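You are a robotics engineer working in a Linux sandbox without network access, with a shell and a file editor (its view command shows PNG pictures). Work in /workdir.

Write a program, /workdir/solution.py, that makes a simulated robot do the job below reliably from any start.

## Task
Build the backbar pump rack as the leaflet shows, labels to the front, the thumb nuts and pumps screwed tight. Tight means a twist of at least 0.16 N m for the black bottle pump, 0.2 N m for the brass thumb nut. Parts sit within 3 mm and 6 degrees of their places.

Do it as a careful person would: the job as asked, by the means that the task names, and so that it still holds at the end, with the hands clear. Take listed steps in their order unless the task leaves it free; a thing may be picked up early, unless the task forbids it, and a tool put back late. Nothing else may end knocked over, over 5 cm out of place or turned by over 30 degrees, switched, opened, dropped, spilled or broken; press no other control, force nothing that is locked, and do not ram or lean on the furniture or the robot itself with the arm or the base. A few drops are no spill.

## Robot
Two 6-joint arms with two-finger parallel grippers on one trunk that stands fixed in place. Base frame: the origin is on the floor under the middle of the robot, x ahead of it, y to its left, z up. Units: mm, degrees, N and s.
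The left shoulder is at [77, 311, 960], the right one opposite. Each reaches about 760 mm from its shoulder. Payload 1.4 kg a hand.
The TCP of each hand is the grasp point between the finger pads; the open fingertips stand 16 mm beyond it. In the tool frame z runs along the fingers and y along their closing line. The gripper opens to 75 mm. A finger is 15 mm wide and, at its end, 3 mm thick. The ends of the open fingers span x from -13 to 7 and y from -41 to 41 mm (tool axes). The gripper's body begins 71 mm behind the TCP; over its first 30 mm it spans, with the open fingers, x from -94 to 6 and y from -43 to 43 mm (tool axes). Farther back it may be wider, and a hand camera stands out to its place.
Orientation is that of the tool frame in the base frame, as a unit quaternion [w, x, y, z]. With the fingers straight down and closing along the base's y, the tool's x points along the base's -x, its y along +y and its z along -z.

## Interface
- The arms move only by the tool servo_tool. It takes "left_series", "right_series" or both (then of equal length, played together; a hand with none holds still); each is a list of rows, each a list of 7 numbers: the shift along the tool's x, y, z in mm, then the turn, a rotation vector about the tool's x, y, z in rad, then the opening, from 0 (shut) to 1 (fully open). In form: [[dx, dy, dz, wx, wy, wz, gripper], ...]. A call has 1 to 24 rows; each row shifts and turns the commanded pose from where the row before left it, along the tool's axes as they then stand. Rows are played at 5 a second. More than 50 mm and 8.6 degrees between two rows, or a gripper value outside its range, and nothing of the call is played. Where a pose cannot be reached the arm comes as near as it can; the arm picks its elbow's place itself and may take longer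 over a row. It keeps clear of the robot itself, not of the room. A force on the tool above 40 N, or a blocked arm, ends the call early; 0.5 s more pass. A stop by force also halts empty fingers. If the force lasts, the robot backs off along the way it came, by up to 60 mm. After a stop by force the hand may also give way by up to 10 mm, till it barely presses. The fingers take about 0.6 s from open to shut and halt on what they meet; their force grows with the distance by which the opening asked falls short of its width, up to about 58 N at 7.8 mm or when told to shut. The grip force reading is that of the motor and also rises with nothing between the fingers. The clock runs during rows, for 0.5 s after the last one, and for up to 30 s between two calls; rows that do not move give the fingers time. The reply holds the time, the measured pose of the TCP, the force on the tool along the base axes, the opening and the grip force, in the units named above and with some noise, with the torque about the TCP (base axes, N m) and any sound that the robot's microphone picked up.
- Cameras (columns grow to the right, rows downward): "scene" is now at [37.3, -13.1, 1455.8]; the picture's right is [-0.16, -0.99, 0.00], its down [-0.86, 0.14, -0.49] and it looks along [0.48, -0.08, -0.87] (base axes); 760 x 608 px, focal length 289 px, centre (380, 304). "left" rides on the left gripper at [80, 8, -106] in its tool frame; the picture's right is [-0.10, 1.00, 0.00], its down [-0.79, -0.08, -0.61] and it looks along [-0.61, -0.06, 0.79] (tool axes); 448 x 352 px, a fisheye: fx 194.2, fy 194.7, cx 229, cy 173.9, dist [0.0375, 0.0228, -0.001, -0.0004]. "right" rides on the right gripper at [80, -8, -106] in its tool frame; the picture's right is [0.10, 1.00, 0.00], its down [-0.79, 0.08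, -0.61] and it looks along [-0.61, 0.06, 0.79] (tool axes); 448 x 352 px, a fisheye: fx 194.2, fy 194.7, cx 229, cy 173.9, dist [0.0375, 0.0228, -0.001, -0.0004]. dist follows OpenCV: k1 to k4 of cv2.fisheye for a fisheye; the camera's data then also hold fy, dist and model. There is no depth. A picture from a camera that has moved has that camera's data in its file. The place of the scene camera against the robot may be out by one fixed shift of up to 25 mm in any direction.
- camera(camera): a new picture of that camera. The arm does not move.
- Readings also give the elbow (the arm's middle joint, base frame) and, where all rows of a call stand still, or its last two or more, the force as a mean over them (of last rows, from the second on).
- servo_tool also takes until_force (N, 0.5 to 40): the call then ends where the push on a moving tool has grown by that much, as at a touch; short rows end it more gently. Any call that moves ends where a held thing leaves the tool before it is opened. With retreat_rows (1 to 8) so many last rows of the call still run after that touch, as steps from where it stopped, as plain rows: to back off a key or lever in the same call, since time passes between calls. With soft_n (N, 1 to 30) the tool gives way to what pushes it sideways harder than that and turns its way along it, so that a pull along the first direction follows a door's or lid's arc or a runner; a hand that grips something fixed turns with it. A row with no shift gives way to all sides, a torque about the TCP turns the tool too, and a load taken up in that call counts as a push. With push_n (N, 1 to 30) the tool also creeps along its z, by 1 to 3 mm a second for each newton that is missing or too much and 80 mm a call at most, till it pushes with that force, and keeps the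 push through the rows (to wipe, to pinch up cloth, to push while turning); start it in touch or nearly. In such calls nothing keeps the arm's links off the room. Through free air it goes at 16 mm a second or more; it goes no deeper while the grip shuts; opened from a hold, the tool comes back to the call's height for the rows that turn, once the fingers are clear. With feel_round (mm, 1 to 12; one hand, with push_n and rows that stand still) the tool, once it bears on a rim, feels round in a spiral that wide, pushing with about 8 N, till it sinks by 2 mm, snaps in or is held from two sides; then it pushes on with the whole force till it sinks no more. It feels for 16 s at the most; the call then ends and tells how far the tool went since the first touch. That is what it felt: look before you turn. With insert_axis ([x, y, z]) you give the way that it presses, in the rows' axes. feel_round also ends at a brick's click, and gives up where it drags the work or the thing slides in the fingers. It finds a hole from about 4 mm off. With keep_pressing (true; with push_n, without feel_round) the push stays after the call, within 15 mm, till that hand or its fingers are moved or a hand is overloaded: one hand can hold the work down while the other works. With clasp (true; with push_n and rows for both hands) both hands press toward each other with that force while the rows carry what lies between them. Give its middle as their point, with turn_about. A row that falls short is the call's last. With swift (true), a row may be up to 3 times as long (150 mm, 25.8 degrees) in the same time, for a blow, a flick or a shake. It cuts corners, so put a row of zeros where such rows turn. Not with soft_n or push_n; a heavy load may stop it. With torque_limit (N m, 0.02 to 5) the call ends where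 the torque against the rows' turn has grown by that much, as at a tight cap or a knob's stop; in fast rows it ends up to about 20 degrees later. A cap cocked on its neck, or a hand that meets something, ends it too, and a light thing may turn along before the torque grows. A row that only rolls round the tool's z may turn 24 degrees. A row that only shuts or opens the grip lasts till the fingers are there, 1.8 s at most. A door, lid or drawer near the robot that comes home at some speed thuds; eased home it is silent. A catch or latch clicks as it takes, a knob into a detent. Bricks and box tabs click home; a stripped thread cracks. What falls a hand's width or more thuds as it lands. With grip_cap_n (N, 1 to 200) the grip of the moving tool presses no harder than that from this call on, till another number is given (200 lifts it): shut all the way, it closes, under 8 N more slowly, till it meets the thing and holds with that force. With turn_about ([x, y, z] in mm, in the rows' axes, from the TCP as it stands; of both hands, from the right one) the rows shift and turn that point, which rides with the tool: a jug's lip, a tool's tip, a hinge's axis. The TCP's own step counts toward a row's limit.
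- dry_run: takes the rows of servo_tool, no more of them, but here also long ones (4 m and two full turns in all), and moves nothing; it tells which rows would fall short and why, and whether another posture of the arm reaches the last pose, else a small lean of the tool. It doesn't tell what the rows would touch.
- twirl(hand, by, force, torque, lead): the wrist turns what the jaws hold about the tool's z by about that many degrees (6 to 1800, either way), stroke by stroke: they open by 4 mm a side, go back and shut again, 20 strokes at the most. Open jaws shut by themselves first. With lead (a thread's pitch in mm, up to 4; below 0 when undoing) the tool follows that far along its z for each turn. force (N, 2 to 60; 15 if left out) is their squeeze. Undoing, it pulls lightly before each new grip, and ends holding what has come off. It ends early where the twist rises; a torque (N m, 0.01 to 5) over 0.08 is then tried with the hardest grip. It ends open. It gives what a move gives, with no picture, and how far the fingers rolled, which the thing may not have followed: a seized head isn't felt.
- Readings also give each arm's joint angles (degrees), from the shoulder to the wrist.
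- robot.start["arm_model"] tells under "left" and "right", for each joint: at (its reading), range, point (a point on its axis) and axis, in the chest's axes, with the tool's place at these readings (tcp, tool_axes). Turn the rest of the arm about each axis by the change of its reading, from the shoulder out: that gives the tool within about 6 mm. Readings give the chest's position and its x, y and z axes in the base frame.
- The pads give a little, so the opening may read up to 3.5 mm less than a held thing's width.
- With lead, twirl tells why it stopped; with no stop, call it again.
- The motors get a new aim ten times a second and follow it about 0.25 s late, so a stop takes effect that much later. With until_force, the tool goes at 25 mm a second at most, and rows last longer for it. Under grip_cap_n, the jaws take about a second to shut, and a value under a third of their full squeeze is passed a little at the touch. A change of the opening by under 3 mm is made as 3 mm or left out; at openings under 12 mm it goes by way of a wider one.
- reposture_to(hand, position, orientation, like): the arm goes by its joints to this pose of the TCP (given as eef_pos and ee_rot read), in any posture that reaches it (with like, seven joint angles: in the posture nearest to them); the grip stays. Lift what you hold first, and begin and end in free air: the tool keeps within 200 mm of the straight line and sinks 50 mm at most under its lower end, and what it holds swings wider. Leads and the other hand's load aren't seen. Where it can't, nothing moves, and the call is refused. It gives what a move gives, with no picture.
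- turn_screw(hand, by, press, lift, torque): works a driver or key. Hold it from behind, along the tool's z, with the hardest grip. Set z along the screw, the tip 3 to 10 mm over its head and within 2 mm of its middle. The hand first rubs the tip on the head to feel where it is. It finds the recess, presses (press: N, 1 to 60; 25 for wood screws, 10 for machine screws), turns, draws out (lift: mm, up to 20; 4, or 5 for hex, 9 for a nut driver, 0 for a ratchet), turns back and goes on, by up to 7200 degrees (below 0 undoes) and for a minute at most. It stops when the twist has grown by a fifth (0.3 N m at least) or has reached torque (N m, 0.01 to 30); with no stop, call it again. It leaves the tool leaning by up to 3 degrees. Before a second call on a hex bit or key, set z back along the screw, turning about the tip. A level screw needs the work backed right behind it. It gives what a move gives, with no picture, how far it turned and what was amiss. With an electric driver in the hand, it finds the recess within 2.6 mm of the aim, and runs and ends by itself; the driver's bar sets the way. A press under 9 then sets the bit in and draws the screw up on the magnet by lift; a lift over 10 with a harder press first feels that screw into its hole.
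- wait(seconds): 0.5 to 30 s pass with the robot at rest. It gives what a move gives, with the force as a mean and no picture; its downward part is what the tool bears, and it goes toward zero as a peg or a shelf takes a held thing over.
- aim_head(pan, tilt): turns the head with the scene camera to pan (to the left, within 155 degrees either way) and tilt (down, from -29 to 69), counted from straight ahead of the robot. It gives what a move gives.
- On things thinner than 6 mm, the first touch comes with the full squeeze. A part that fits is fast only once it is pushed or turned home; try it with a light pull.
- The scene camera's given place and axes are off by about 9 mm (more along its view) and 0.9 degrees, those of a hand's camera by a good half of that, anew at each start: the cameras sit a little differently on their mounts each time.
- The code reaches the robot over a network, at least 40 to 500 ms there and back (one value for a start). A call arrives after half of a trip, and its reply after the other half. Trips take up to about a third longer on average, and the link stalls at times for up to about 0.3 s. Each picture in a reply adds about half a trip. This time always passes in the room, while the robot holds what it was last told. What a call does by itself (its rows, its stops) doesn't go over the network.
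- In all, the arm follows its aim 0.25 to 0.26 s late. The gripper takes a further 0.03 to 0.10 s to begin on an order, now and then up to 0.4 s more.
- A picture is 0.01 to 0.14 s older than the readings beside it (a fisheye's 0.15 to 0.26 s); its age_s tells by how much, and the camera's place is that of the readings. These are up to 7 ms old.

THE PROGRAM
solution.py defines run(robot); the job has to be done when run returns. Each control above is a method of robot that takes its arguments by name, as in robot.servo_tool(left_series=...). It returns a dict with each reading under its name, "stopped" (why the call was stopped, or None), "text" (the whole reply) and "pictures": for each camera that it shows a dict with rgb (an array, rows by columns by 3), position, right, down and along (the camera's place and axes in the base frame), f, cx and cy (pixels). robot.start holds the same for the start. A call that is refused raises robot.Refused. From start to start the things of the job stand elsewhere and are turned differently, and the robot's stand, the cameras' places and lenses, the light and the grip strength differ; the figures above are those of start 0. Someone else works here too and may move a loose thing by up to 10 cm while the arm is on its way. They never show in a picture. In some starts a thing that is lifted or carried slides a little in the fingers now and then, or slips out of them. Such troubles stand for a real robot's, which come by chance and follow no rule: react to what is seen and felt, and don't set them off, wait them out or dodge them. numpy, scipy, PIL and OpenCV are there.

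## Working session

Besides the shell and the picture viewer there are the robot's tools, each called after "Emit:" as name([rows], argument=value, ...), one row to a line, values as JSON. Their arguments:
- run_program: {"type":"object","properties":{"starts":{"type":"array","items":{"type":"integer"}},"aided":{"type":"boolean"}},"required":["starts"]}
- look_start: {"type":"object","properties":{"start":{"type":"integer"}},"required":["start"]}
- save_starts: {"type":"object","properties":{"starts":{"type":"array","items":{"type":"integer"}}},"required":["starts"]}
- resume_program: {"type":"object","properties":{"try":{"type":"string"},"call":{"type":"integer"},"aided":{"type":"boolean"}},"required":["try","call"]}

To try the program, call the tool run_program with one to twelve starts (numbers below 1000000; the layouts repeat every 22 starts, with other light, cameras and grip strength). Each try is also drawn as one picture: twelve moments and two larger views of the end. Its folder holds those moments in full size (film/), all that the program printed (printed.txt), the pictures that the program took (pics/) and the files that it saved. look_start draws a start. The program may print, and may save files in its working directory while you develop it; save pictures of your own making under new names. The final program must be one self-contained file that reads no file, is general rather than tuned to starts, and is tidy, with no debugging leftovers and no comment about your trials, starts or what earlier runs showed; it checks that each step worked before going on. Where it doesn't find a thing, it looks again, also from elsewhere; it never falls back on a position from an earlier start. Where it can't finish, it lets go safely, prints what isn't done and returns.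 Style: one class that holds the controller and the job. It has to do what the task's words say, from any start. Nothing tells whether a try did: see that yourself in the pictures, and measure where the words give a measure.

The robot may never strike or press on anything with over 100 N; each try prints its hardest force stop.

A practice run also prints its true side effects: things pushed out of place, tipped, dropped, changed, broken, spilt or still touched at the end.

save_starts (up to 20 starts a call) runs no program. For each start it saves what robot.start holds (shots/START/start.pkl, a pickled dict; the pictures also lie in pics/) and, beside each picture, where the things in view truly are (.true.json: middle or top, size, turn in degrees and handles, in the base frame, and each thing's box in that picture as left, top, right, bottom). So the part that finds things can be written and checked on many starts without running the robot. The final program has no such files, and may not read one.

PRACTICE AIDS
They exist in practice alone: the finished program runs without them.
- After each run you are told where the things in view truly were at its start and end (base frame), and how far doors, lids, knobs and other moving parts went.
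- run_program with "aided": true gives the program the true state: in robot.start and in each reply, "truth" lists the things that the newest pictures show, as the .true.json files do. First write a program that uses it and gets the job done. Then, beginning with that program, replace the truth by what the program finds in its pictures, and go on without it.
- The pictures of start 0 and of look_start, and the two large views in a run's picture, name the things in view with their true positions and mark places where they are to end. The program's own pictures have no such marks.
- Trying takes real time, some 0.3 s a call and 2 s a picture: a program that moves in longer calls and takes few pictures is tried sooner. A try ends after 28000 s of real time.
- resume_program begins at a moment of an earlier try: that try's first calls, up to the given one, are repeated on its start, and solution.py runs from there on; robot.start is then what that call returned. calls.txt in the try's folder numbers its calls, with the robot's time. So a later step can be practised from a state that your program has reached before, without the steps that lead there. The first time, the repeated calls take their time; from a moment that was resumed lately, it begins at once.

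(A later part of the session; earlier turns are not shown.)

```bash
cd /workdir && cat tools/cover.py && cat tools/devmix.py && cat tools/full1.py tools/drop1.py
```

```text
"""cover.py KINDS N [seed] [move]: planner coverage for randomly fallen parts (move: with the mock's arms)"""
import sys;A=sys.argv[1:];sys.argv=['',0,'plan,TROUBLE,relay' if len(A)>3 else '']
exec(open('mock.py').read())
import collections,time
MOVE=len(A)>3
STEPS={'bottle':(0,1,2),'keeper':(3,),'nut':(4,5),'pump':(6,7,8),'pan':(9,),'grate':(10,),'tag':(11,12,13)}
class P(M):
    def take(s,plan):
        s.hops.append('%s%d'%(plan.hand[0],round(plan.worth)))
        if MOVE: return super().take(plan)
        h=s.held[plan.hand]=s.parts.pop(plan.name)
    def set_down(s,hand,pose):
        s.hops[-1]+='>%d'%lean_of(pose)
        if MOVE: return super().set_down(hand,pose)
        h=s.held[hand];h.pose=pose;s.parts[h.name]=h;s.held[hand]=None
    def inspect(s,*a): return super().inspect(*a) if MOVE else True
lib.fit=lambda loose,parts,views,*a,**k:(np.full(len(parts),.8),np.full(len(parts),50),np.zeros(6))
S=assembly_steps()
for kind in A[0].split(','):
  ok=0
  for i in range(int(A[1])):
    seed=i+int(A[2]);rng=np.random.default_rng(seed);R=Fake(rng);d=R.d=P(R);d.L=int(rng.integers(22));d.survey();d.hops=[];k=rng.choice(STEPS[kind])
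    for names,host,seats in S[:k]:
        n=next(n for n in names if n not in d.built);p=d.parts[n];p.host,p.seat,p.to_go,p.how=host,seats[0],0,HANDLING[kind_of(n)];p.pose=d.place_of(p);d.built.append(n)
    names,host,seats=S[k];names=[n for n in names if n not in d.built];part=d.parts[names[0]];how=HANDLING[kind]
    a,b=part.pose[:3,3],(d.parts[host].pose@seats[0])[:3,3]
    rests=how.rests[[1,1,5]] if kind=='nut' else how.rests[len(how.rests)>1:]
    if kind=='tag': rests=[how.rests[1]]*4+[shift(z=2.3)@turn(1,-90)@shift(z=-18),np.eye(4)]
    rest=rests[rng.integers(len(rests))]
    for _ in range(3000):
        at=a+(b-a)*rng.random()+rng.normal(size=3)*{'tag':15}.get(kind,45)
        pose=flat_pose(*at[:2],rng.choice([0,BASE_TOP]),rng.normal()*15 if kind=='tag' else rng.uniform(0,360))@rest
        on=abs(at[0])<55 and abs(at[1])<135
        if on!=(apply(pose,part.shape.skin)[:,2].min()>3): continue
        if np.all((at[:2]>d.area[0])&(at[:2]<d.area[1])) and clearance([Part('l',part.shape,np.eye(4))],[shift(z=1)@pose],d.others(part.name),floor=False)[0]>.3: break
    else: print('no pose');continue
    part.pose=pose;t=time.time()
    try:
        h=d.fetch(names,host,seats)
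        if MOVE: d.place(h,seats[0])
        r='ok';ok+=1
    except Trouble as e:
        r='FAIL';p=d.parts.get(names[0]);rel=how.relay
        if p:
          for h in SIDE:
            rows=np.flatnonzero(rel.from_above(p.pose));T=p.pose@rel.grips[rows];sp=d.reach(h,T)[1];G=[Part('g',gripper_shape(round(w),2),np.eye(4)) for w in rel.openings[rows]]
            fl=np.array([apply(t,g.shape.skin)[:,2].min() for t,g in zip(T,G)]);c=np.flatnonzero((sp>2)&(fl>.5));blk=collections.Counter()
            for j in c:
                b=[o.name for o in d.others(p.name) if np.linalg.norm(o.pose[:2,3]-p.pose[:2,3])<420 and clearance([G[j]],T[[j]],[o],floor=False)[0]<.5];blk['+'.join(b) or 'free']+=1
            r+=f' | {h[0]} r={np.linalg.norm((apply(d.base[h],shoulder(h))-p.pose[:3,3])[:2]):.0f} best {sp[fl>.5].max():.0f} {dict(blk.most_common(3))} free {blk["free"]}'
        else: r+=str(e)
    print(kind,seed,'L',d.L,'k',k,at[:2].round(),'lean %d'%lean_of(pose),'axis',pose[:2,2].round(1),d.hops,r,'%.0fs'%(time.time()-t),flush=True)
  print('==',kind,ok,'of',A[1])


import pickle, time, traceback, os, glob
np.set_printoptions(precision=2, suppress=True, linewidth=170)
class Spy:
    """dev only: records every call"""
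    def __init__(s, robot):
        s.r=robot; s.start=robot.start; s.Refused=robot.Refused; s.n=0; s.calls=[]; s.truth=robot.start.get('truth'); s.t=0
    def __getattr__(s, name):
        def f(**kw):
            r=getattr(s.r,name)(**kw); s.n+=1
            if r.get('truth'): s.truth=r['truth']
            s.t=r.get('time_s',s.t)
            s.calls.append((s.n,name,kw,{k:v for k,v in r.items() if k not in('pictures','text','truth')}))
            extra=[l[:200] for l in r['text'].split('\n') if name!='camera' and l.strip() and not l.startswith(('time_s','left_','right_','chest','head pan')) and 'joints allow' not in l]
            if r.get('stopped') or extra: log('   [call',s.n,'stopped:',r.get('stopped'),extra,']')
            return r
        return f
LOG=[None];T0=time.time()
def log(*a):
    if LOG[0] is None: LOG[0]=open('log.txt','w')
    print(*[x.round(2) if isinstance(x,np.ndarray) else round(float(x),2) if isinstance(x,(float,np.floating)) else x for x in a],file=LOG[0],flush=True)
def slim(v):
    return {k:(cv2.imencode('.png',x)[1] if k=='rgb' else copy.deepcopy(x)) for k,x in v.__dict__.items()}
def fat(d):
    v=View.__new__(View);v.__dict__.update(d);v.rgb=cv2.imdecode(d['rgb'],1);return v
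class Dev(RackBuilder):
    def __init__(s, robot):
        s.views=[]; s.marks={}; s.drives=[]; s.live=[]; spy=Spy(robot)
        if 'left' not in (spy.start.get('pictures') or {}) or 'right' not in spy.start['pictures']:
            old=pickle.load(open('/workdir/shots/0/start.pkl','rb'));spy.start={**old,**spy.start,'pictures':old['pictures']}
        super().__init__(spy)
    def look(s, *a, **k):
        v=super().look(*a, **k); s.note(v); return v
    def note(s,v):
        v.call=s.robot.n; v.truth=s.robot.truth; s.views.append(slim(v)); s.live.append(v) if not s.parts else None
    def note_drive(s,hand,path,run,side,free):
        s.drives.append((s.robot.n,hand,s.read_joints(hand),s.trailing(hand),run,side,free,s.friction[hand].edges.copy(),np.array(path),s.joints(hand),s.held[hand] and s.held[hand].name))
    def say(s,*w): log('%d %.0f'%(s.robot.n,s.robot.t),*w)
    def mark(s,name,/,**k):
        s.marks[name]=(s.robot.n,s.getstate(),k);log('MARK',name,'call',s.robot.n)
    def restore(s,run,name):
        L=pickle.load(open(f'/workdir/runs/{run}/log.pkl','rb'));n,S,k=L['marks'][name];s.setstate(S);s.robot.n=n;return k
    def true(s,name):
        return [t for t in s.robot.truth if name in t['name']]
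    PEEK=False
    def truly(s,name):
        if not (s.robot.truth and s.PEEK): return ''
        h=next((h for h in SIDE if s.held[h]),None) or max(SIDE,key=lambda h:np.abs(s.joints(h)-PARKED).max())
        s.look(h);return s.tru(name)
    MID={'nut':(0,0,6.3),'pump':(-5.6,0,-27),'bottle':(0,0,61.3),'keeper':(0,0,2.3),'pan':(0,0,7.8),'grate':(0,0,12.3),'tag':(0,0,18),'rack':(0,0,61)}
    def pick(s,name,pose):
        w=name.split();key={'nut':'thumb nut','pump':'bottle pump','keeper':'keeper','rack':'pump rack','pan':'drip pan'}.get(w[0],w[0]);kind=w[-1]
        T=[t for t in s.true(key) if kind.isdigit() or kind in t['name']]
        at=apply(inverse(s.base['left']),pose[:3,3])
        return min(T,key=lambda t:np.linalg.norm(t['centre']-at)) if T else None
    def where(s,name):
        h=next((h for h in SIDE if s.held[h] and s.held[h].name==name),None)
        return s.carried(h) if h else s.parts[name].pose
    def tru(s,name):
        if not s.robot.truth: return ''
        t=s.pick(name,s.where(name));return t and '<%d %d %d y%d t%d>'%(*t['centre'],t['yaw'],t['tilt'])
    def judge(s,hand):
        """true minus estimated place of the held part against the rack"""
        if not (s.robot.truth and s.held[hand]): return
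        n=s.held[hand].name;t=s.pick(n,s.carried(hand));r=s.pick('rack',s.parts['rack'].pose)
        if not(t and r): return
        R=flat_pose(*(r['centre']-61*Z),r['yaw']+90);e=inverse(s.parts['rack'].pose)@s.carried(hand)
        log('   ERR',n,(apply(inverse(R),t['centre'])-apply(e,s.MID[kind_of(n)])).round(1),'tilt',t['tilt'],round(lean_of(e),1),'az',round(wrap(yaw_of(s.tool(hand))+180)),'rack',r['centre'],r['yaw'])
    def save(s):
        pickle.dump(dict(views=[slim(v) for v in s.live]+s.views[len(s.live):],drives=s.drives,calls=s.robot.calls,state=s.getstate(),marks=s.marks),open('log.pkl','wb'))
    def getstate(s):
        st={k:x for k,x in s.__dict__.items() if k not in('robot','reply','views','live','drives','marks','parts','held')}
        st['tried']=[tuple(p) for p in s.tried]
        st['friction']={h:f.__dict__ for h,f in s.friction.items()}
        enc=lambda p:p and {**p.__dict__,'how':None,'shape':next(k for k,x in SHAPES.items() if x is p.shape)}
        return copy.deepcopy((st,{k:enc(p) for k,p in s.parts.items()},{k:enc(p) for k,p in s.held.items()},{k:x for k,x in s.reply.items() if k not in('pictures','text')}))
    def setstate(s,S):
        def dec(d):
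            if not d: return None
            p=Part.__new__(Part);p.__dict__.update(d);p.shape=SHAPES[d['shape']];p.how=next((HANDLING[k] for k in HANDLING if k in p.name),None);return p
        s.built=['rack'];fr=s.friction;s.__dict__.update(S[0]);[fr[h].__dict__.update(f) for h,f in S[0].get('friction',{}).items()];s.friction=fr;s.tried=[Plan(*p) for p in S[0].get('tried',[]) if len(p)==len(Plan._fields)];s.parts={k:dec(d) for k,d in S[1].items() if k!='table'};s.held={k:dec(d) for k,d in S[2].items()};s.reply=S[3]
import resource,re
def START():
    import json
    T=json.load(open('/workdir/tools/starts.json'));k=min(T,key=lambda k:np.linalg.norm(np.subtract(T[k],FIRST[0])))
    return int(k) if np.linalg.norm(np.subtract(T[k],FIRST[0]))<2 else -1
FIRST=[None]
def run(robot):
    FIRST[0]=robot.start['left_eef_pos']
    d=Dev(robot)
    try: job(d)
    finally: d.save(); log('cpu',time.process_time(),'robot',d.robot.t,'calls',d.robot.n,'rss',resource.getrusage(0).ru_maxrss//1000,'wall',time.time()-T0)
CAP=2500
class Capped(BaseException): pass
_play=Dev.play
def play(d,*a,**k):
    if d.robot.t>CAP: raise Capped()
    return _play(d,*a,**k)
Dev.play=play
def job(d,first=0):
    try:
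        if not d.parts: d.survey();d.mark('surveyed')
        failed=0
        for k,(names,host,seats) in enumerate(assembly_steps()):
            if k<first or host not in d.built or (k in (4,5) and 'keeper' not in d.built): continue
            log('=== STEP',k,names);d.mark(f'step {k}')
            try:
                d.build(names,host,seats);name=d.built[-1]
                log('DONE',round(d.robot.t),name,to_twist(inverse(d.parts[host].pose@seats[0])@d.parts[name].pose),d.tru(name),d.tru(host))
            except Exception as t:
                log('FAILED',t if isinstance(t,Trouble) else traceback.format_exc());failed+=1
                if failed>1: return
                try: d.recover([],0)
                except Exception as t: log('FAILED recover',traceback.format_exc());return
            d.save() if k%4==3 else 0
        for h in SIDE: d.free_hand(h)
        print('built',len(d.built)-1,'in',round(d.robot.t))
    except Capped: log('CAPPED');print('capped')
import random
class Dropped(Trouble): pass
def drop_job(d,names,host,seats,rnd):
    """takes a part, and lets go of it somewhere on its way"""
    hand=d.fetch(names,host,seats);held=d.held[hand];how=held.how
    drive=d.drive
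    def cut(h,path,*a,**k):
        n=len(path);i=rnd.randint(max(n//8,1),n-1)
        op=np.where(np.arange(n)>=i,held.width+16,0)[:min(i+4,n)]
        log('DROP',held.name,'row',i,'of',n,'at',(d.tool(h,path[i])@held.pose)[:3,3])
        d.drops.append((held.name,d.tool(h,path[i])@held.pose))
        try: drive(h,path[:len(op)],openings=op)
        except Trouble as t: log('  ',t)
        raise Dropped('dropped')
    d.drive=cut
    try: d.travel(hand,shift(-how.aside)@shift(z=how.depth+how.over+(how.tail+12 if how.tail else 24))@d.place_of(held)@inverse(held.pose))
    finally: del d.drive
def job(d):
    d.drops=[];s=round(FIRST[0][0]*1000+FIRST[0][1]*10);rnd=random.Random(s);S=assembly_steps()
    d.survey();d.mark('surveyed')
    pre={0:-8,1:-15,2:-30,3:-20}.get(START()%22 if START()>=0 else 9)
    todo=[11,12,4,5,8,7]+rnd.sample([3,9,10],2)+[0,1]
    if pre:
        d.build(*S[2]);enter=d.enter
        tt=d.take_thread
        def take_thread(hand):
            d.follow(hand,shift(z=6)@d.carried(hand)@turn(2,np.linspace(0,0,2))@inverse(d.held[hand].pose),free=False)
            return tt(hand)
        hov=d.hover
        d.hover=lambda hand,pose,enough: hov(hand,pose@turn(2,pre),enough)
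        try: d.build(*S[6]);n=d.built[-1];log('PUMP',pre,d.parts[n].to_go,d.tru(n),d.tru('green bottle'))
        except Trouble as t: log('FAILED',t)
        del d.hover
        todo=[11,4,8,0]
    for k in todo:
        names,host,seats=S[k];names=[n for n in names if n in d.parts and n not in d.built]
        if host not in d.built: host,seats='rack',(shift(PAN_X,0,BASE_TOP) if k==10 else shift(POCKET_X,{6:-72,7:0,8:72}[k],BASE_TOP))@seats
        log('=== STEP',k,names)
        try: drop_job(d,names,host,seats,rnd)
        except Trouble as t:
            log('T',t)
            for h in SIDE:
                if d.held[h] and (isinstance(t,Dropped) or not d.holds(h)): d.held[h]=None
            try:
                for h in SIDE:
                    if not isinstance(t,Dropped): d.free_hand(h)
            except Trouble as t: log('T2',t)
    for h in SIDE: d.park(h)
    d.mark('dropped');views=[v for h in SIDE for v in d.take_tour(h)];d.mark('toured');d.save()
    T=d.robot.truth
    for name,pose in d.drops:
        w=name.split();key={'nut':'thumb nut','pump':'bottle pump','keeper':'keeper','pan':'drip pan'}.get(w[0],w[0])
        c=[t for v in views for t in v.truth if key in t['name'] and (w[-1].isdigit() or w[-1] in t['name'])]
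        c=[t for t in c if all(np.linalg.norm(apply(d.base['left'],t['centre'])[:2]-p.pose[:2,3])>14 for p in d.parts.values() if p.name.split()[0]==w[0] and w[-1].isdigit())]
        c=list({tuple(t['centre']):t for t in c}.values())
        for t in c: log('LANDED',name,pose[:3,3],apply(d.base['left'],t['centre']),t)
        if not c: continue
        t=min(c,key=lambda t:np.linalg.norm(apply(d.base['left'],t['centre'])[:2]-pose[:2,3])) if not w[-1].isdigit() else c[[n for n,_ in d.drops if n.split()[0]==w[0]].index(name)%len(c)]
        at=apply(d.base['left'],t['centre'])
        if at[2]<-20: continue
        h=min(SIDE,key=lambda h:np.linalg.norm(apply(d.base[h],shoulder(h))-at));to=at-apply(d.base[h],shoulder(h))
        try:
            d.use(h);d.opening[h]=60
            for p in d.viewpoints(h,name,shift(*at[:2],max(at[2],35))@pointing(np.degrees(np.arctan2(to[1],to[0])),35)):
                d.travel(h,p);d.look(h)
        except Trouble as e: log('T3',e)
        d.mark('seen '+name,truth=t)
```

```bash
cd /workdir && cat tools/mock.py tools/h1.py tools/load.py tools/ed.py; ls runs | tail -30
```

```text
"""offline smoke test: ideal arms with a friction band, vision stubbed, random faults"""
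from p1 import *
import lib,traceback
START=pickle.load(open('/workdir/shots/0/start.pkl','rb'))
class Fake:
    class Refused(Exception): pass
    def __init__(s,rng):
        s.start=START;s.rng=rng;s.t=0;s.n=0
        s.q={h:np.delete(START[f'{h}_joint angles'],2).astype(float) for h in SIDE};s.aim={h:forward(h,s.q[h]) for h in SIDE};s.gap=dict.fromkeys(SIDE,75.);s.stuck=False
    def reply(s,stopped=None):
        r=dict(text='',stopped=stopped,time_s=s.t);s.n+=1
        for h in SIDE:
            P=forward(h,s.q[h]);r.update({f'{h}_eef_pos':P[:3,3],f'{h}_ee_rot':Rotation.from_matrix(P[:3,:3]).as_quat(scalar_first=True),f'{h}_opening':s.gap[h],f'{h}_joint angles':np.insert(s.q[h],2,0),f'{h}_finger_force':0,f'{h}_ft_force':np.zeros(3),f'{h}_wrist_torque':np.zeros(3)})
        return r
    def camera(s,camera): s.t+=.4;return dict(pictures=START['pictures'])
    def reposture_to(s,hand,position,orientation):
        P=shift(*position);P[:3,:3]=Rotation.from_quat(orientation,scalar_first=True).as_matrix();s.aim[hand]=P;s.t+=1;return s.reply()
    def servo_tool(s,**k):
        h='left' if 'left_series' in k else 'right';rows=k[h+'_series'];assert 0<len(rows)<=24;d=s.d
        fn=[f.name for f in traceback.extract_stack()];s.t+=.2*len(rows)+.7
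        for r in rows:
            assert np.linalg.norm(r[:3])<=50*(3 if k.get('swift') else 1) and 0<=r[6]<=1
            s.aim[h]=s.aim[h]@from_twist(np.r_[r[:3],np.degrees(r[3:6])]);c=solve_arm(h,s.aim[h])[0]
            hold='take_thread' in fn and fn[-6]=='move_part' and s.n%5
            if not hold: s.q[h]=np.clip(s.q[h],c-FRICTION[1],c-FRICTION[0])
            if r[6]>0: s.gap[h]=75*r[6]
            elif not d.held[h]: s.gap[h]=(d.tried[-1].width or HANDLING[kind_of(d.built[-1])].widths[0]) if s.rng.random()>FAULT else 0
        if 'torque_limit' in k and d.parts[d.built[-1]].to_go<20: return s.reply('stopped by torque')
        if d.held[h] and s.rng.random()<FAULT/10: s.gap[h]=0;return s.reply('held thing left the tool')
        return s.reply()
FAULT=float(sys.argv[1])
class M(RackBuilder):
    def say(s,*w):
        if w[0] in VERB: print(s.robot.n,round(s.robot.t),*[np.round(x,1) if isinstance(x,(float,np.ndarray)) else x for x in w],flush=True)
    def tru(s,n): return ''
    def survey(s):
        d,F=layout(s.L);s.base=d.base;s.parts=d.parts;s.mark_area()
        for h in SIDE: s.swing(h,PARKED);s.resync(h)
    def identify(s,name,views): return s.robot.rng.random()>FAULT
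    def sightings(s,name,views,near): yield s.old[name]
    def take(s,plan): s.__dict__.setdefault('old',{})[plan.name]=s.parts[plan.name].pose;super().take(plan)
    def find(s,name,*a,**k):
        if s.robot.rng.random()<.3: raise Trouble('nf')
    def build(s,*a): super().build(*a);print('built',s.built[-1],round(s.robot.t),s.robot.n,flush=True)
VERB=sys.argv[2].split(',')
for L in map(int,sys.argv[3:]):
    rng=np.random.default_rng(L)
    def fit(loose,parts,views,*a,**k):
        x=0.1 if rng.random()<FAULT else .8;return np.full(len(parts),x),np.full(len(parts),50),np.zeros(6)
    lib.fit=fit
    R=Fake(rng);d=R.d=M(R);d.L=L;d.run()
"""h1.py STARTS [kinds]: offline test of the finder on run 037"""
from o1 import *
import time
kinds=sys.argv[2].split(',') if len(sys.argv)>2 else ['']
ims=[];lab=[]
ORDER=['bottle','pan','keeper','grate','pump','tag','nut']
for s in sys.argv[1].split(','):
    L=load(f'037_start{s}');M=L['marks'];d=dev(L,'toured');d0=dev(L,'surveyed');d.say=lambda *w:None
    P=np.concatenate([apply(p.pose,p.shape.skin) for n,p in d0.parts.items() if n not in('leaflet','deck')]);d.area=np.array([P.min(0)[:2],P.max(0)[:2]])
    tour=[v for v in L['views'] if M['dropped'][0]<v.call<=M['toured'][0]];close=[v for v in L['views'] if v.call>M['toured'][0]]
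    d.match(['rack'],tour,(3,3,1,.1,.1,1));d.match(['holder'],tour,(5,5,.5,0,0,4))
    rk=[t for v in L['views'] for t in v.truth if 'pump rack' in t['name']];B=d.parts['rack'].pose@inverse(flat_pose(*(np.array(rk[-1]['centre'])-61*Z),rk[-1]['yaw']+90)) if rk else d.base['left']
    names=sorted([k[5:] for k in M if k.startswith('seen')],key=lambda n:ORDER.index(kind_of(n)))
    T={n:M['seen '+n][2]['truth'] for n in names}
    try: known=pickle.load(open(f'../v/h1_{s}.pkl','rb'))
    except Exception: known={}
    for n in names: d.parts.pop(n,None)
    print('==',s,d.area.ravel())
    for n in names:
        if n in known: d.parts[n]=Part(n,SHAPES[n.rstrip(' 123')],known[n])
    for n in names:
        if not any(k in n for k in kinds): continue
        d.parts.pop(n,None);t0=time.time();shape=SHAPES[n.rstrip(' 123')];S=d.sightings(n,tour);mid=d.MID[kind_of(n)]
        like=[t for m,t in T.items() if m.rstrip(' 123')==n.rstrip(' 123')]
        def near(p): return min(((np.linalg.norm(apply(B,t['centre'])-apply(p,mid)),t['tilt']) for t in like))
        k=next((i for i,(sc,p) in enumerate(S) if near(p)[0]<35),0)
        d.parts[n]=Part(n,shape,S[k][1]);t1=time.time();r=d.identify(n,tour+close);p=d.parts[n].pose;known[n]=p
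        if r[1]<.3: del known[n]
        print(f'{n:14s}',' '.join(f'{sc:.2f}/{near(q)[0]:.0f}' for sc,q in S),'->',np.array(r),'err %.0f tilt %d est %.0f'%(*near(p),lean_of(p)),'z %.1f'%apply(p,shape.skin)[:,2].min(),'%.0f+%.0fs'%(t1-t0,time.time()-t1),flush=True)
        at=apply(p,mid);V=sorted([v for v in close if v.inside(v.project(at),60) and v.project(at)[1]<220],key=lambda v:abs(np.log(np.linalg.norm(v.pose[:3,3]-at)/(np.ptp(shape.skin,axis=0).max()+60))))[:2]
        for v in V:
            im,pj=pin(v,at,size=200,span=1.4*np.ptp(shape.skin,axis=0).max()+25);im=gamma(im,.8)
            for sh in (shape,shape.trim):
                if sh: dots(im,pj,contour(Part(n,sh,p),v,d.blockers(n))[1],(255,0,0),1.1)
            ims.append(im);lab.append(f'{s} {n}')
        if n not in known: del d.parts[n]
    pickle.dump(known,open(f'../v/h1_{s}.pkl','wb'))
sheet(ims,8,labels=lab,fn=f'/workdir/v/h{sys.argv[1][0]}.png')
import pickle,glob,sys
from lib import *
np.set_printoptions(precision=2,suppress=True,linewidth=170)
def load(run):
    if not run.startswith('/'): run=(glob.glob(f'/workdir/runs/{run}') or sorted(glob.glob(f'/workdir/runs/{run}*')))[-1]
    L=pickle.load(open(run+'/log.pkl','rb'));V=[]
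    for d in L['views']:
        v=View.__new__(View);v.__dict__.update(d);v.rgb=cv2.imdecode(d['rgb'],1);v.layers={};V.append(v)
    L['views']=V;return L
def sub(f,a,b,n=1):
    f='/workdir/'+f;s=open(f).read();assert s.count(a)>=1,(f,a);assert n==0 or s.count(a)==n,(f,a,s.count(a));open(f,'w').write(s.replace(a,b))
def cut(f,a,b,new):
    f='/workdir/'+f;s=open(f).read();i=s.index(a);j=s.index(b,i) if b else len(s);open(f,'w').write(s[:i]+new+s[j:])
G,CAM,SH,FI,GR,C,SU,H,J=('src/'+n+'.py' for n in '10_geometry 20_camera 30_shapes 40_fitting 45_grips 50_control 60_survey 70_handling 80_job'.split())
034_start2
034_start21
034_start4
034_start7
034_start9
035_start18
036_start22
036_start23
036_start25
036_start27
036_start29
036_start32
036_start34
036_start35
036_start37
036_start39
036_start40
036_start41
037_start0
037_start1
037_start10
037_start11
037_start2
037_start3
037_start4
037_start5
037_start6
037_start7
037_start8
037_start9
```

```bash
cd /workdir/tools && (OMP_NUM_THREADS=1 python3 cover.py nut 6 0 > ../v/cov_nut.txt 2>&1 &) ; cd /workdir; grep -l "TROUBLE" runs/03[2-6]*/log.txt | while read f; do echo "== $f"; grep -n "TROUBLE\|FAILED" $f | cut -c1-150 | head -5; done
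```

```text
== runs/032_start0/log.txt
326:264 438 TROUBLE the orange bottle doesn't go in
352:321 536 TROUBLE the orange tag is not in sight
== runs/032_start2/log.txt
447:370 662 TROUBLE the keeper doesn't go in
== runs/032_start3/log.txt
154:152 331 TROUBLE the keeper doesn't sit in its place
228:248 549 TROUBLE the nut 1 is not where it was
246:290 642 TROUBLE the nut 1 is not where it was
264:332 734 TROUBLE the nut 1 is not where it was
282:374 827 TROUBLE the nut 1 is not where it was
== runs/034_start0/log.txt
333:287 463 TROUBLE the orange bottle doesn't go in
643:573 970 TROUBLE the nut 1 is not on its thread
800:704 1291 TROUBLE something holds the right arm up
802:705 1292 TROUBLE the right arm can't reach that far
804:706 1293 TROUBLE the right arm can't reach that far
== runs/034_start1/log.txt
516:394 896 TROUBLE the fingers missed the pump 3
1041:815 1730 TROUBLE the rack is not where it was
1043:815 1730 TROUBLE the left arm can't reach that far
1045:815 1730 TROUBLE the left arm can't reach that far
1047:815 1730 TROUBLE the left arm can't reach that far
== runs/034_start10/log.txt
339:306 549 TROUBLE the purple bottle doesn't go in
676:606 1137 TROUBLE something holds the left arm up
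1300:1022 2097 TROUBLE something holds the right arm up
1327:1078 2212 TROUBLE something holds the right arm up
1338:1123 2306 TROUBLE something holds the right arm up
== runs/034_start12/log.txt
643:486 1001 TROUBLE the pump 2 is not on its thread
733:568 1180 TROUBLE the rack is not where it was
756:616 1271 TROUBLE the rack is not where it was
785:666 1369 TROUBLE the pump 2 is not on its thread
817:720 1474 TROUBLE the pump 2 is not on its thread
== runs/034_start13/log.txt
286:237 381 TROUBLE the purple bottle doesn't go in
629:555 900 TROUBLE the nut 2 is not where it was
631:565 919 TROUBLE something holds the left arm up
1035:861 1593 TROUBLE the pump 3 is not on its thread
1096:929 1718 TROUBLE the pump 3 is not on its thread
== runs/034_start16/log.txt
372:316 511 TROUBLE the green bottle doesn't go in
842:736 1235 TROUBLE the nut 2 doesn't go in
854:767 1290 TROUBLE something holds the left arm up
1026:903 1614 TROUBLE the nut 1 is not on its thread
1167:1038 1865 TROUBLE something holds the right arm up
== runs/034_start18/log.txt
185:176 307 TROUBLE the nut 1 is not where it was
203:221 385 TROUBLE the nut 1 is not where it was
221:266 462 TROUBLE the nut 1 is not where it was
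239:311 540 TROUBLE the nut 1 is not where it was
257:356 617 TROUBLE the nut 1 is not where it was
== runs/034_start2/log.txt
651:507 1129 TROUBLE the rack is not where it was
685:564 1245 TROUBLE the pump 3 is not on its thread
1088:848 1826 TROUBLE the rack is not where it was
1090:850 1829 TROUBLE something holds the left arm up
1106:896 1927 TROUBLE the rack is not where it was
== runs/034_start21/log.txt
103:113 231 TROUBLE the orange bottle doesn't sit in its place
607:518 1066 TROUBLE something holds the right arm up
609:519 1067 TROUBLE the right arm can't reach that far
611:520 1068 TROUBLE the right arm can't reach that far
613:521 1069 TROUBLE the right arm can't reach that far
== runs/034_start4/log.txt
867:614 1275 TROUBLE the pump 1 is not on its thread
939:690 1419 TROUBLE the rack is not where it was
1127:852 1711 TROUBLE the rack is not where it was
1214:936 1869 TROUBLE the rack is not where it was
1216:973 1931 TROUBLE something holds the right arm up
== runs/034_start7/log.txt
353:322 512 TROUBLE the orange bottle doesn't go in
679:601 1074 TROUBLE the nut 2 is not where it was
920:790 1499 TROUBLE the nut 2 is not on its thread
994:867 1681 TROUBLE the nut 2 is not on its thread
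1311:1086 2204 TROUBLE the pump 3 is not on its thread
== runs/034_start9/log.txt
123:120 216 TROUBLE the orange bottle is not in the fingers as it was
213:229 398 TROUBLE the orange bottle doesn't sit in its place
237:279 488 TROUBLE the orange bottle is not where it was
262:329 577 TROUBLE the orange bottle is not where it was
280:372 654 TROUBLE the orange bottle is not where it was
== runs/036_start23/log.txt
901:842 1638 TROUBLE the right arm stopped in row 5 (right hand): the held thing left the tool; the commanded pose is now the measured one
== runs/036_start32/log.txt
37:59 136 TROUBLE the left arm stopped in row 7 (left hand): the held thing left the tool; the commanded pose is now the measured one
55:102 232 TROUBLE the purple bottle is not where it was
73:147 332 TROUBLE the purple bottle is not where it was
91:189 426 TROUBLE the purple bottle is not where it was
109:231 520 TROUBLE the purple bottle is not where it was
== runs/036_start34/log.txt
569:480 957 TROUBLE the nut 2 doesn't go in
== runs/036_start35/log.txt
349:325 614 TROUBLE the right arm stopped in row 11 (right hand): the held thing left the tool; the commanded pose is now the measured one
369:381 710 TROUBLE the nut 2 is not where it was
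402:446 820 TROUBLE the nut 2 has slid in the fingers
429:507 922 TROUBLE the nut 2 is not where it was
444:555 1002 TROUBLE the nut 2 is not where it was
== runs/036_start37/log.txt
815:707 1654 TROUBLE the purple tag is not where it was
827:755 1760 TROUBLE the purple tag is not where it was
839:803 1868 TROUBLE the purple tag is not where it was
== runs/036_start39/log.txt
413:344 657 TROUBLE the nut 1 doesn't go in
1147:945 2059 TROUBLE the grate is not where it was
== runs/036_start41/log.txt
37:59 122 TROUBLE the left arm stopped in row 17 (left hand): the held thing left the tool; the commanded pose is now the measured one
55:106 211 TROUBLE the purple bottle is not where it was
73:158 307 TROUBLE the purple bottle is not where it was
91:200 389 TROUBLE the purple bottle is not where it was
109:242 474 TROUBLE the purple bottle is not where it was
```

```bash
cd /workdir; grep -h "LANDED" runs/037*/log.txt | sed 's/{.*tilt/ tilt/' | cut -c1-130 | sort | head -90
```

```text
LANDED grate [   3.82 -129.73  161.51] [  53.01 -340.15   16.8 ]  tilt': 0, 'foot_top_z': [740.0, 765.0]}
LANDED grate [  11.35 -332.59  141.61] [  17.   -363.41   15.43]  tilt': 0, 'foot_top_z': [740.0, 765.0]}
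LANDED grate [  27.27 -369.1    93.77] [  30.55 -371.86   19.19]  tilt': 0, 'foot_top_z': [740.0, 765.0]}
LANDED grate [ 40.03 -97.7  166.8 ] [ 98.93 -99.    22.1 ]  tilt': 146, 'foot_top_z': [727.0, 780.0]}
LANDED grate [-68.33 -32.11 179.85] [-73.82 -47.22  31.75]  tilt': 20, 'foot_top_z': [746.0, 783.0]}
LANDED keeper [ -31.48 -151.98  154.16] [  -1.95 -154.27   19.83]  tilt': 171, 'foot_top_z': [740.0, 765.0]}
LANDED keeper [ -44.05 -130.56  169.88] [-116.04 -114.91   24.81]  tilt': 3, 'foot_top_z': [752.0, 767.0]}
LANDED keeper [ -51.92 -180.66  155.69] [ -46.96 -182.66   20.51]  tilt': 0, 'foot_top_z': [754.0, 759.0]}
LANDED keeper [-22.03  -4.74 154.25] [-46.38 -13.96  26.6 ]  tilt': 3, 'foot_top_z': [755.0, 772.0]}
LANDED keeper [-44.02 -31.17 200.3 ] [-38.99 -38.32  27.53]  tilt': 8, 'foot_top_z': [747.0, 775.0]}
LANDED keeper [-49.57 -58.69 187.95] [-52.31 -59.96  30.11]  tilt': 8, 'foot_top_z': [745.0, 788.0]}
LANDED nut 1 [  8.08  34.33 126.26] [ -30.85 -153.96   14.47]  tilt': 180, 'foot_top_z': [740.0, 753.0]}
LANDED nut 1 [  8.08  34.33 126.26] [-3.89 16.14 23.74]  tilt': 0, 'foot_top_z': [748.0, 761.0]}
LANDED nut 1 [ -8.57  65.51 145.63] [-16.43  60.67  19.56]  tilt': 0, 'foot_top_z': [748.0, 761.0]}
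LANDED nut 1 [ -8.57  65.51 145.63] [-164.81 -272.86    8.03]  tilt': 0, 'foot_top_z': [740.0, 753.0]}
LANDED nut 1 [ -90.08 -273.47   59.9 ] [-113.1  -139.42   18.2 ]  tilt': 90, 'foot_top_z': [735.0, 770.0]}
LANDED nut 1 [ -90.08 -273.47   59.9 ] [-150.53 -279.8    11.05]  tilt': 180, 'foot_top_z': [740.0, 753.0]}
LANDED nut 1 [ 15.78 132.68 164.91] [-143.92 -342.9     8.24]  tilt': 0, 'foot_top_z': [740.0, 753.0]}
LANDED nut 1 [ 15.78 132.68 164.91] [-28.29 229.38   9.4 ]  tilt': 180, 'foot_top_z': [740.0, 753.0]}
LANDED nut 1 [ 17.05  58.33 141.05] [ -71.98 -329.03   11.3 ]  tilt': 0, 'foot_top_z': [740.0, 753.0]}
LANDED nut 1 [ 17.05  58.33 141.05] [-40.42  31.7   26.65]  tilt': 64, 'foot_top_z': [741.0, 779.0]}
LANDED nut 1 [ 42.07 122.05 175.7 ] [ -66.81 -223.46   11.6 ]  tilt': 0, 'foot_top_z': [740.0, 753.0]}
LANDED nut 1 [ 42.07 122.05 175.7 ] [50.39 73.58 22.43]  tilt': 180, 'foot_top_z': [748.0, 761.0]}
LANDED nut 1 [ 42.59 122.93 155.14] [ 31.48 129.64  26.6 ]  tilt': 90, 'foot_top_z': [743.0, 778.0]}
LANDED nut 1 [ 42.59 122.93 155.14] [-101.05 -340.18    7.64]  tilt': 0, 'foot_top_z': [740.0, 753.0]}
LANDED nut 1 [-15.5  -26.94 121.48] [-41.23 -86.96  21.74]  tilt': 161, 'foot_top_z': [747.0, 770.0]}
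LANDED nut 1 [-15.5  -26.94 121.48] [-48.21 -55.97  17.62]  tilt': 0, 'foot_top_z': [748.0, 761.0]}
LANDED nut 2 [  -5.03 -141.31  175.07] [-41.23 -86.96  21.74]  tilt': 161, 'foot_top_z': [747.0, 770.0]}
LANDED nut 2 [  -5.03 -141.31  175.07] [-48.21 -55.97  17.62]  tilt': 0, 'foot_top_z': [748.0, 761.0]}
LANDED nut 2 [  37.95 -124.67  149.46] [ -30.85 -153.96   14.47]  tilt': 180, 'foot_top_z': [740.0, 753.0]}
LANDED nut 2 [  37.95 -124.67  149.46] [-3.89 16.14 23.74]  tilt': 0, 'foot_top_z': [748.0, 761.0]}
LANDED nut 2 [ -61.91 -221.64   98.88] [ -66.81 -223.46   11.6 ]  tilt': 0, 'foot_top_z': [740.0, 753.0]}
LANDED nut 2 [ -61.91 -221.64   98.88] [50.39 73.58 22.43]  tilt': 180, 'foot_top_z': [748.0, 761.0]}
LANDED nut 2 [ -63.76 -312.2    73.07] [ -71.98 -329.03   11.3 ]  tilt': 0, 'foot_top_z': [740.0, 753.0]}
LANDED nut 2 [ -63.76 -312.2    73.07] [-40.42  31.7   26.65]  tilt': 64, 'foot_top_z': [741.0, 779.0]}
LANDED nut 2 [-100.63 -337.38   42.91] [ 31.48 129.64  26.6 ]  tilt': 90, 'foot_top_z': [743.0, 778.0]}
LANDED nut 2 [-100.63 -337.38   42.91] [-101.05 -340.18    7.64]  tilt': 0, 'foot_top_z': [740.0, 753.0]}
LANDED nut 2 [-53.04 -85.04  87.37] [-113.1  -139.42   18.2 ]  tilt': 90, 'foot_top_z': [735.0, 770.0]}
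LANDED nut 2 [-53.04 -85.04  87.37] [-150.53 -279.8    11.05]  tilt': 180, 'foot_top_z': [740.0, 753.0]}
LANDED orange bottle [  1.09 353.4  155.02] [  7.71 348.14  64.99]  tilt': 0, 'foot_top_z': [740.0, 863.0]}
LANDED orange bottle [ -2.8  198.58  89.34] [-34.61 135.8   43.85]  tilt': 77, 'foot_top_z': [740.0, 815.0]}
LANDED orange bottle [ -3.42  19.31 174.98] [ -2.66 -49.72  47.98]  tilt': 85, 'foot_top_z': [748.0, 818.0]}
LANDED orange bottle [ -8.97 233.08 173.5 ] [-114.78  158.25   44.47]  tilt': 107, 'foot_top_z': [733.0, 826.0]}
LANDED orange bottle [ 94.95 136.34 163.93] [ 88.32 210.65  30.93]  tilt': 90, 'foot_top_z': [740.0, 792.0]}
LANDED orange bottle [-67.06 152.72  61.05] [-98.79 108.63  40.64]  tilt': 90, 'foot_top_z': [740.0, 805.0]}
LANDED orange bottle [-88.36 201.36 159.9 ] [-179.59  271.85   30.89]  tilt': 90, 'foot_top_z': [740.0, 788.0]}
LANDED orange bottle [21.95 16.66 96.82] [-26.81 -43.48  42.17]  tilt': 85, 'foot_top_z': [748.0, 807.0]}
LANDED orange tag [-102.23  -30.1    71.44] [-96.24 -22.14   9.61]  tilt': 89, 'foot_top_z': [740.0, 751.0]}
LANDED orange tag [-102.54  -35.95   71.86] [-99.98  -3.76  23.31]  tilt': 0, 'foot_top_z': [740.0, 776.0]}
LANDED orange tag [-104.16  -43.75   66.05] [-95.17 -68.87  23.39]  tilt': 0, 'foot_top_z': [740.0, 776.0]}
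LANDED orange tag [-139.88  -20.19   36.51] [-127.19  -20.53    8.48]  tilt': 90, 'foot_top_z': [740.0, 745.0]}
LANDED orange tag [-66.3  -0.   42.8] [-43.22   3.03  13.63]  tilt': 90, 'foot_top_z': [748.0, 753.0]}
LANDED orange tag [-69.51  -1.86  45.65] [-96.   -15.19  20.67]  tilt': 0, 'foot_top_z': [740.0, 776.0]}
LANDED orange tag [-86.8   12.62  63.55] [-94.75  18.88   5.94]  tilt': 90, 'foot_top_z': [740.0, 745.0]}
LANDED orange tag [-87.84 -16.96  61.24] [-129.75  -26.47   24.39]  tilt': 0, 'foot_top_z': [740.0, 776.0]}
LANDED pan [  -3.55 -179.83  176.24] [   7.57 -260.86   12.16]  tilt': 0, 'foot_top_z': [740.0, 756.0]}
LANDED pan [ -43.74 -193.61  149.89] [ -32.85 -210.53   29.74]  tilt': 15, 'foot_top_z': [740.0, 790.0]}
LANDED pan [-39.67 -13.63 107.07] [-104.35  -25.02   24.83]  tilt': 17, 'foot_top_z': [740.0, 784.0]}
LANDED pan [-40.39 -14.14 109.28] [-102.39  -49.31   15.01]  tilt': 0, 'foot_top_z': [740.0, 756.0]}
LANDED pan [-60.29 -19.57 150.46] [-107.39  -29.4    27.75]  tilt': 17, 'foot_top_z': [742.0, 780.0]}
LANDED pump 1 [ 33.79 169.81 242.93] [ 11.54 142.3   22.87]  tilt': 77, 'foot_top_z': [718.0, 792.0]}
LANDED pump 1 [ 33.79 169.81 242.93] [-58.3  148.87  16.54]  tilt': 83, 'foot_top_z': [719.0, 781.0]}
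LANDED pump 1 [ 42.3  -0.  237.5] [  5.27 177.18  26.52]  tilt': 90, 'foot_top_z': [740.0, 772.0]}
LANDED pump 1 [ 42.3  -0.  237.5] [ 16.89 -29.81  41.12]  tilt': 101, 'foot_top_z': [738.0, 803.0]}
LANDED pump 1 [ 44.11 106.56 242.06] [-69.01 219.    18.49]  tilt': 89, 'foot_top_z': [727.0, 778.0]}
LANDED pump 1 [ 44.11 106.56 242.06] [53.64 52.66 48.51]  tilt': 111, 'foot_top_z': [739.0, 825.0]}
LANDED pump 1 [ 45.73  17.65 239.84] [ 20.   281.03  35.68]  tilt': 103, 'foot_top_z': [729.0, 809.0]}
LANDED pump 1 [ 45.73  17.65 239.84] [90.04 -3.26 30.53]  tilt': 101, 'foot_top_z': [730.0, 795.0]}
LANDED pump 2 [  6.79 256.13 219.07] [ 41.42 288.95  86.34]  tilt': 0, 'foot_top_z': [747.0, 886.0]}
LANDED pump 2 [  6.79 256.13 219.07] [ 72.7  258.53  23.68]  tilt': 89, 'foot_top_z': [727.0, 778.0]}
LANDED pump 2 [  6.79 256.13 219.07] [-93.07 131.77  27.63]  tilt': 91, 'foot_top_z': [734.0, 786.0]}
LANDED pump 2 [  9.04  62.01 260.72] [-24.87  44.37  40.56]  tilt': 99, 'foot_top_z': [740.0, 814.0]}
LANDED pump 2 [  9.04  62.01 260.72] [42.46 86.94 36.41]  tilt': 83, 'foot_top_z': [744.0, 801.0]}
LANDED pump 2 [ 44.38 110.35 241.77] [  9.72 252.14  76.93]  tilt': 180, 'foot_top_z': [740.0, 879.0]}
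LANDED pump 2 [ 44.38 110.35 241.77] [ 97.94 126.    22.46]  tilt': 89, 'foot_top_z': [727.0, 778.0]}
LANDED pump 2 [ 44.92   7.65 238.54] [  0.53 -26.9   35.25]  tilt': 96, 'foot_top_z': [739.0, 802.0]}
LANDED pump 2 [ 44.92   7.65 238.54] [  1.52 202.08  17.04]  tilt': 89, 'foot_top_z': [727.0, 778.0]}
LANDED pump 3 [  1.04 181.73 236.44] [ 11.54 142.3   22.87]  tilt': 77, 'foot_top_z': [718.0, 792.0]}
LANDED pump 3 [  1.04 181.73 236.44] [-58.3  148.87  16.54]  tilt': 83, 'foot_top_z': [719.0, 781.0]}
LANDED pump 3 [ 19.97 146.14 242.06] [  0.53 -26.9   35.25]  tilt': 96, 'foot_top_z': [739.0, 802.0]}
LANDED pump 3 [ 19.97 146.14 242.06] [  1.52 202.08  17.04]  tilt': 89, 'foot_top_z': [727.0, 778.0]}
LANDED pump 3 [ 27.28 128.54 242.44] [  5.27 177.18  26.52]  tilt': 90, 'foot_top_z': [740.0, 772.0]}
LANDED pump 3 [ 27.28 128.54 242.44] [ 16.89 -29.81  41.12]  tilt': 101, 'foot_top_z': [738.0, 803.0]}
LANDED pump 3 [ 36.42 100.45 240.37] [-24.87  44.37  40.56]  tilt': 99, 'foot_top_z': [740.0, 814.0]}
LANDED pump 3 [ 36.42 100.45 240.37] [42.46 86.94 36.41]  tilt': 83, 'foot_top_z': [744.0, 801.0]}
LANDED pump 3 [-10.42 197.77 243.47] [ 41.42 288.95  86.34]  tilt': 0, 'foot_top_z': [747.0, 886.0]}
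LANDED pump 3 [-10.42 197.77 243.47] [ 72.7  258.53  23.68]  tilt': 89, 'foot_top_z': [727.0, 778.0]}
LANDED pump 3 [-10.42 197.77 243.47] [-93.07 131.77  27.63]  tilt': 91, 'foot_top_z': [734.0, 786.0]}
LANDED pump 3 [-36.77 234.3  228.38] [-69.01 219.    18.49]  tilt': 89, 'foot_top_z': [727.0, 778.0]}
LANDED pump 3 [-36.77 234.3  228.38] [53.64 52.66 48.51]  tilt': 111, 'foot_top_z': [739.0, 825.0]}
```

```bash
cd /workdir; for s in 32 41; do echo "== $s"; sed -n 20,40p runs/036_start$s/log.txt | cut -c1-200; done; echo; sed -n 893,915p runs/036_start23/log.txt | cut -c1-200; sed -n 340,353p runs/036_start35/log.txt | cut -c1-200; cat v/cov_nut.txt
```

```text
== 32
43 85 plan purple bottle left [ 2.42 10.   26.6  30.02] -27.39 65.0 23.0
45 110 match purple bottle 1 [0.75] 97.97 [-0.22  1.13  0.04  0.01 -0.   -0.93] [0.96 0.43 0.4 ]
45 110 match purple bottle 1 [0.76] 98.2 [ 0.02  0.04  0.01  0.01  0.   -0.07] [0.76 0.36 0.32]
47 113 match purple bottle 1 [0.8] 87.06 [ 0.54 -0.73 -0.26  0.02  0.    2.09] [0.89 0.37 0.33]
47 113 match purple bottle 2 [0.78] 192.93 [-0.52  0.3  -0.08  0.02 -0.   -0.69] [0.66 0.35 0.3 ]
49 117 match purple bottle 1 [0.61] 70.6 [ 0.42 -1.86  0.61  0.01 -0.   -0.83] [0.7  0.93 0.35]
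49 117 match purple bottle 3 [0.73] 271.69 [ 0.87  2.18  0.19  0.02  0.02 -0.13] [0.46 0.33 0.25]
52 123 match purple bottle 1 [0.65] 69.26 [-1.   -0.05  0.01  0.02 -0.    0.09] [0.39 0.25 0.16]
52 123 match purple bottle 3 [0.68] 234.71 [ 0.76  0.05 -0.02  0.04  0.02 -0.02] [0.38 0.29 0.21]
52 123   settle 0 14.17 [ 2.32 -0.68  0.    0.08 -0.78  0.13] [ 0.    0.71  0.   -1.23  0.    0.74]
53 126   settle 1 13.0 [-0.52 -0.12  0.    0.62 -0.04 -0.11] [0. 0. 0. 0. 0. 0.]
53 126   settle 0 13.0 [ -2.3   -0.01 -13.     0.67   1.05  -0.11] [0.   1.03 0.   0.25 0.   0.  ]
54 128   settle 1 1.71 [-0.24 -0.14 -1.71  0.61  0.03 -0.12] [0. 0. 0. 0. 0. 0.]
54 128 neared 1.23
55 129 closed 22.6 42.9
57 131 in hand purple bottle 0.69 63.24 [ 0.08 -0.18  1.25  0.15  0.39 -0.15] [0.35 0.25 0.22 0.21 0.43 0.39] 22.6
   [call 58 stopped: stopped in row 7 (left hand): the held thing left the tool; the commanded pose is now the measured one ['heard: thud', 'stopped in row 7 (left hand): the held thing left the tool;
59 136 TROUBLE the left arm stopped in row 7 (left hand): the held thing left the tool; the commanded pose is now the measured one
MARK trouble 1 0 call 59
100 221 match rack 18 [0.79] 6694.83 [ 0.07  0.17 -0.33 -0.01  0.04  0.  ] [0.14 0.13 0.15]
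100 221 match pump 1 18 [0.6] 1026.86 [-0.32 -0.03  0.06 -0.02  0.05 -0.01] [0.24 0.21 0.2 ]
== 41
43 74 plan purple bottle left [ 8.89 10.   68.99 83.06] -47.57 35.0 23.0
45 97 match purple bottle 1 [0.59] 69.88 [-0.05 -0.04  0.28  0.01 -0.02  1.33] [0.48 0.56 0.56]
45 97 match purple bottle 1 [0.59] 69.61 [-0.02  0.05  0.11  0.01 -0.01  0.06] [0.37 0.45 0.42]
47 101 match purple bottle 1 [0.59] 65.45 [-0.07 -0.12  0.05 -0.   -0.   -1.12] [0.36 0.28 0.45]
47 101 match purple bottle 2 [0.57] 131.38 [-0.07  0.13  0.08  0.01 -0.01  0.55] [0.34 0.33 0.35]
49 105 match purple bottle 1 [0.57] 49.47 [-0.04 -0.27  0.13  0.01  0.   -0.07] [0.26 0.46 0.46]
49 105 match purple bottle 3 [0.56] 182.68 [ 0.01  0.26  0.1   0.01 -0.01  0.1 ] [0.27 0.3  0.31]
52 109 match purple bottle 1 [0.56] 68.82 [ 0.84 -0.3   0.28  0.01 -0.01  1.04] [0.36 0.47 0.29]
52 109 match purple bottle 3 [0.56] 181.53 [-0.65  0.42  0.17  0.01 -0.03 -0.61] [0.26 0.29 0.27]
52 109   settle 0 12.3 [ 4.92 -0.23  0.    0.52 -2.7   0.44] [ 0.31  0.    0.   -1.28  0.    0.  ]
53 111   settle 1 13.53 [-0.26  0.31 -0.    0.19 -1.63  0.81] [0. 0. 0. 0. 0. 0.]
53 111   settle 0 13.53 [ -4.43  -0.87 -13.53  -0.55   1.04   0.8 ] [0.   2.74 0.   0.   0.17 0.36]
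54 113   settle 1 0.1 [ 0.4  -0.04 -0.1   0.1  -1.73  0.58] [ 0.  0.  0.  0.  0. -0.]
54 113 neared 0.46
55 115 closed 22.2 40.5
57 116 in hand purple bottle 0.61 74.34 [-0.04  0.09  1.66  0.47  1.11  0.5 ] [0.36 0.22 0.24 0.2  0.28 0.48] 22.2
   [call 58 stopped: stopped in row 17 (left hand): the held thing left the tool; the commanded pose is now the measured one ['heard: thud', 'stopped in row 17 (left hand): the held thing left the too
59 122 TROUBLE the left arm stopped in row 17 (left hand): the held thing left the tool; the commanded pose is now the measured one
MARK trouble 1 0 call 59
104 200 match rack 18 [0.68] 5798.35 [ 0.13 -0.16 -0.31 -0.05 -0.03 -0.02] [0.15 0.13 0.15]
104 200 match pump 1 18 [0.54] 866.94 [-0.1  -0.01 -0.18 -0.04 -0.01 -0.22] [0.27 0.28 0.25]

835 1627   settle 2 10.59 [-1.06  0.29  0.   -0.61  0.41  0.05] [0. 0. 0. 0. 0. 0.]
835 1627   settle 0 10.59 [ -5.49   0.71 -10.59  -0.49   1.77   0.05] [ 0.    1.34  0.    0.   -0.22 -1.68]
836 1629   settle 1 1.73 [-1.31  0.34 -1.73 -0.56 -0.26 -1.14] [ 0.    0.21  0.    0.   -0.16 -0.9 ]
837 1631   settle 2 0.52 [-1.4  -0.29 -0.52 -0.7  -0.85 -2.1 ] [0. 0. 0. 0. 0. 0.]
837 1631 neared 1.49
838 1632 closed 11.9 32.3
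840 1634 in hand grate 0.63 42.05 [-0.13 -0.23  1.05 -0.19  0.03  0.06] [0.37 0.33 0.19 0.28 0.5  0.82] 11.9
   [call 841 stopped: stopped in row 5 (right hand): the held thing left the tool; the commanded pose is now the measured one ['stopped in row 5 (right hand): the held thing left the tool; the command
842 1638 TROUBLE the right arm stopped in row 5 (right hand): the held thing left the tool; the commanded pose is now the measured one
MARK trouble 11 0 call 842
886 1711 match rack 18 [0.8  0.54 0.56 0.58 0.75 0.68 0.69 0.56 0.59 0.52 0.83] 11948.61 [ 0.33  0.23 -1.62 -0.06  0.31  0.18] [0.12 0.13 0.12]
886 1711 match purple tag 18 [0.59] 307.07 [-0.02  0.11 -0.43 -0.   -0.   -0.  ] [0.22 0.34 0.39]
886 1711 match orange tag 18 [0.64] 325.45 [ 0.   -0.31 -0.66 -0.01  0.01 -0.09] [0.23 0.36 0.39]
886 1711 match green tag 18 [0.58] 283.04 [-0.13  0.18 -0.32 -0.    0.01  0.18] [0.24 0.37 0.43]
886 1711 found grate 0.31 [  28.35 -376.26   -1.37   -0.     -0.     79.58]
886 1711 plan grate right [ 6.38 10.   39.36 44.43] 64.58 45.0 12.4
888 1721 match grate 1 [0.75] 66.24 [ 0.24 -0.34  0.35 -0.01 -0.   -0.  ] [0.54 0.46 0.66]
888 1721 match grate 1 [0.74] 65.43 [-0.08  0.02  0.13 -0.   -0.    0.  ] [0.43 0.42 0.46]
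890 1723 match grate 1 [0.85] 70.8 [-0.14  1.56  0.18 -0.   -0.   -0.19] [0.24 0.24 0.37]
890 1723 match grate 2 [0.78] 132.92 [-0.05 -0.27  0.16 -0.    0.    0.05] [0.34 0.32 0.37]
892 1726 match grate 1 [0.83] 72.15 [-0.3  -0.16  0.21 -0.   -0.    0.05] [0.3  0.23 0.37]
892 1726 match grate 3 [0.8] 205.85 [ 0.09  0.1   0.07 -0.   -0.   -0.04] [0.27 0.24 0.31]
895 1731 match grate 1 [0.73] 63.91 [-0.24 -0.31  0.2  -0.02 -0.    0.38] [0.63 0.24 0.2 ]
317 602   settle 2 15.31 [-0.88 -0.6   0.    0.13 -0.36 -0.32] [ 0.  0.  0.  0.  0. -0.]
317 602   settle 0 15.31 [ -9.65  -3.2  -15.31  -0.62   2.23  -0.32] [ 0.    2.72  0.    0.    0.   -1.19]
318 604   settle 1 1.85 [-1.14  0.65 -1.85  0.71 -0.7  -1.36] [ 0.    0.28  0.    0.   -0.32  0.  ]
319 606   settle 2 1.72 [-1.07 -0.16 -1.72  0.46 -0.74 -1.47] [0.  0.3 0.  0.  0.  0. ]
320 608   settle 3 -0.16 [ 0.28 -0.02  0.16  0.54 -1.07 -1.48] [0. 0. 0. 0. 0. 0.]
320 608 neared 0.35
321 609 closed 24.4 46.7
323 610 in hand nut 2 0.45 20.88 [ 0.01  0.05  1.01  0.05  0.13 -0.  ] [0.4  0.3  0.24 0.59 1.45 1.5 ] 24.4
   [call 324 stopped: stopped in row 11 (right hand): the held thing left the tool; the commanded pose is now the measured one ['stopped in row 11 (right hand): the held thing left the tool; the comma
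325 614 TROUBLE the right arm stopped in row 11 (right hand): the held thing left the tool; the commanded pose is now the measured one
MARK trouble 6 0 call 325
372 687 match rack 18 [0.73 0.54 0.58 0.62 0.72 0.58] 9399.7 [ 1.94 -2.82  0.53  0.    0.08  0.44] [0.14 0.13 0.13]
372 687 match pump 1 18 [0.49] 861.31 [-1.57 -0.08 -0.59 -0.04 -0.01  0.07] [0.28 0.24 0.22]
372 687 match pump 2 18 [0.47] 712.18 [-1.36 -0.08 -0.1  -0.01  0.02  0.89] [0.24 0.25 0.23]
```

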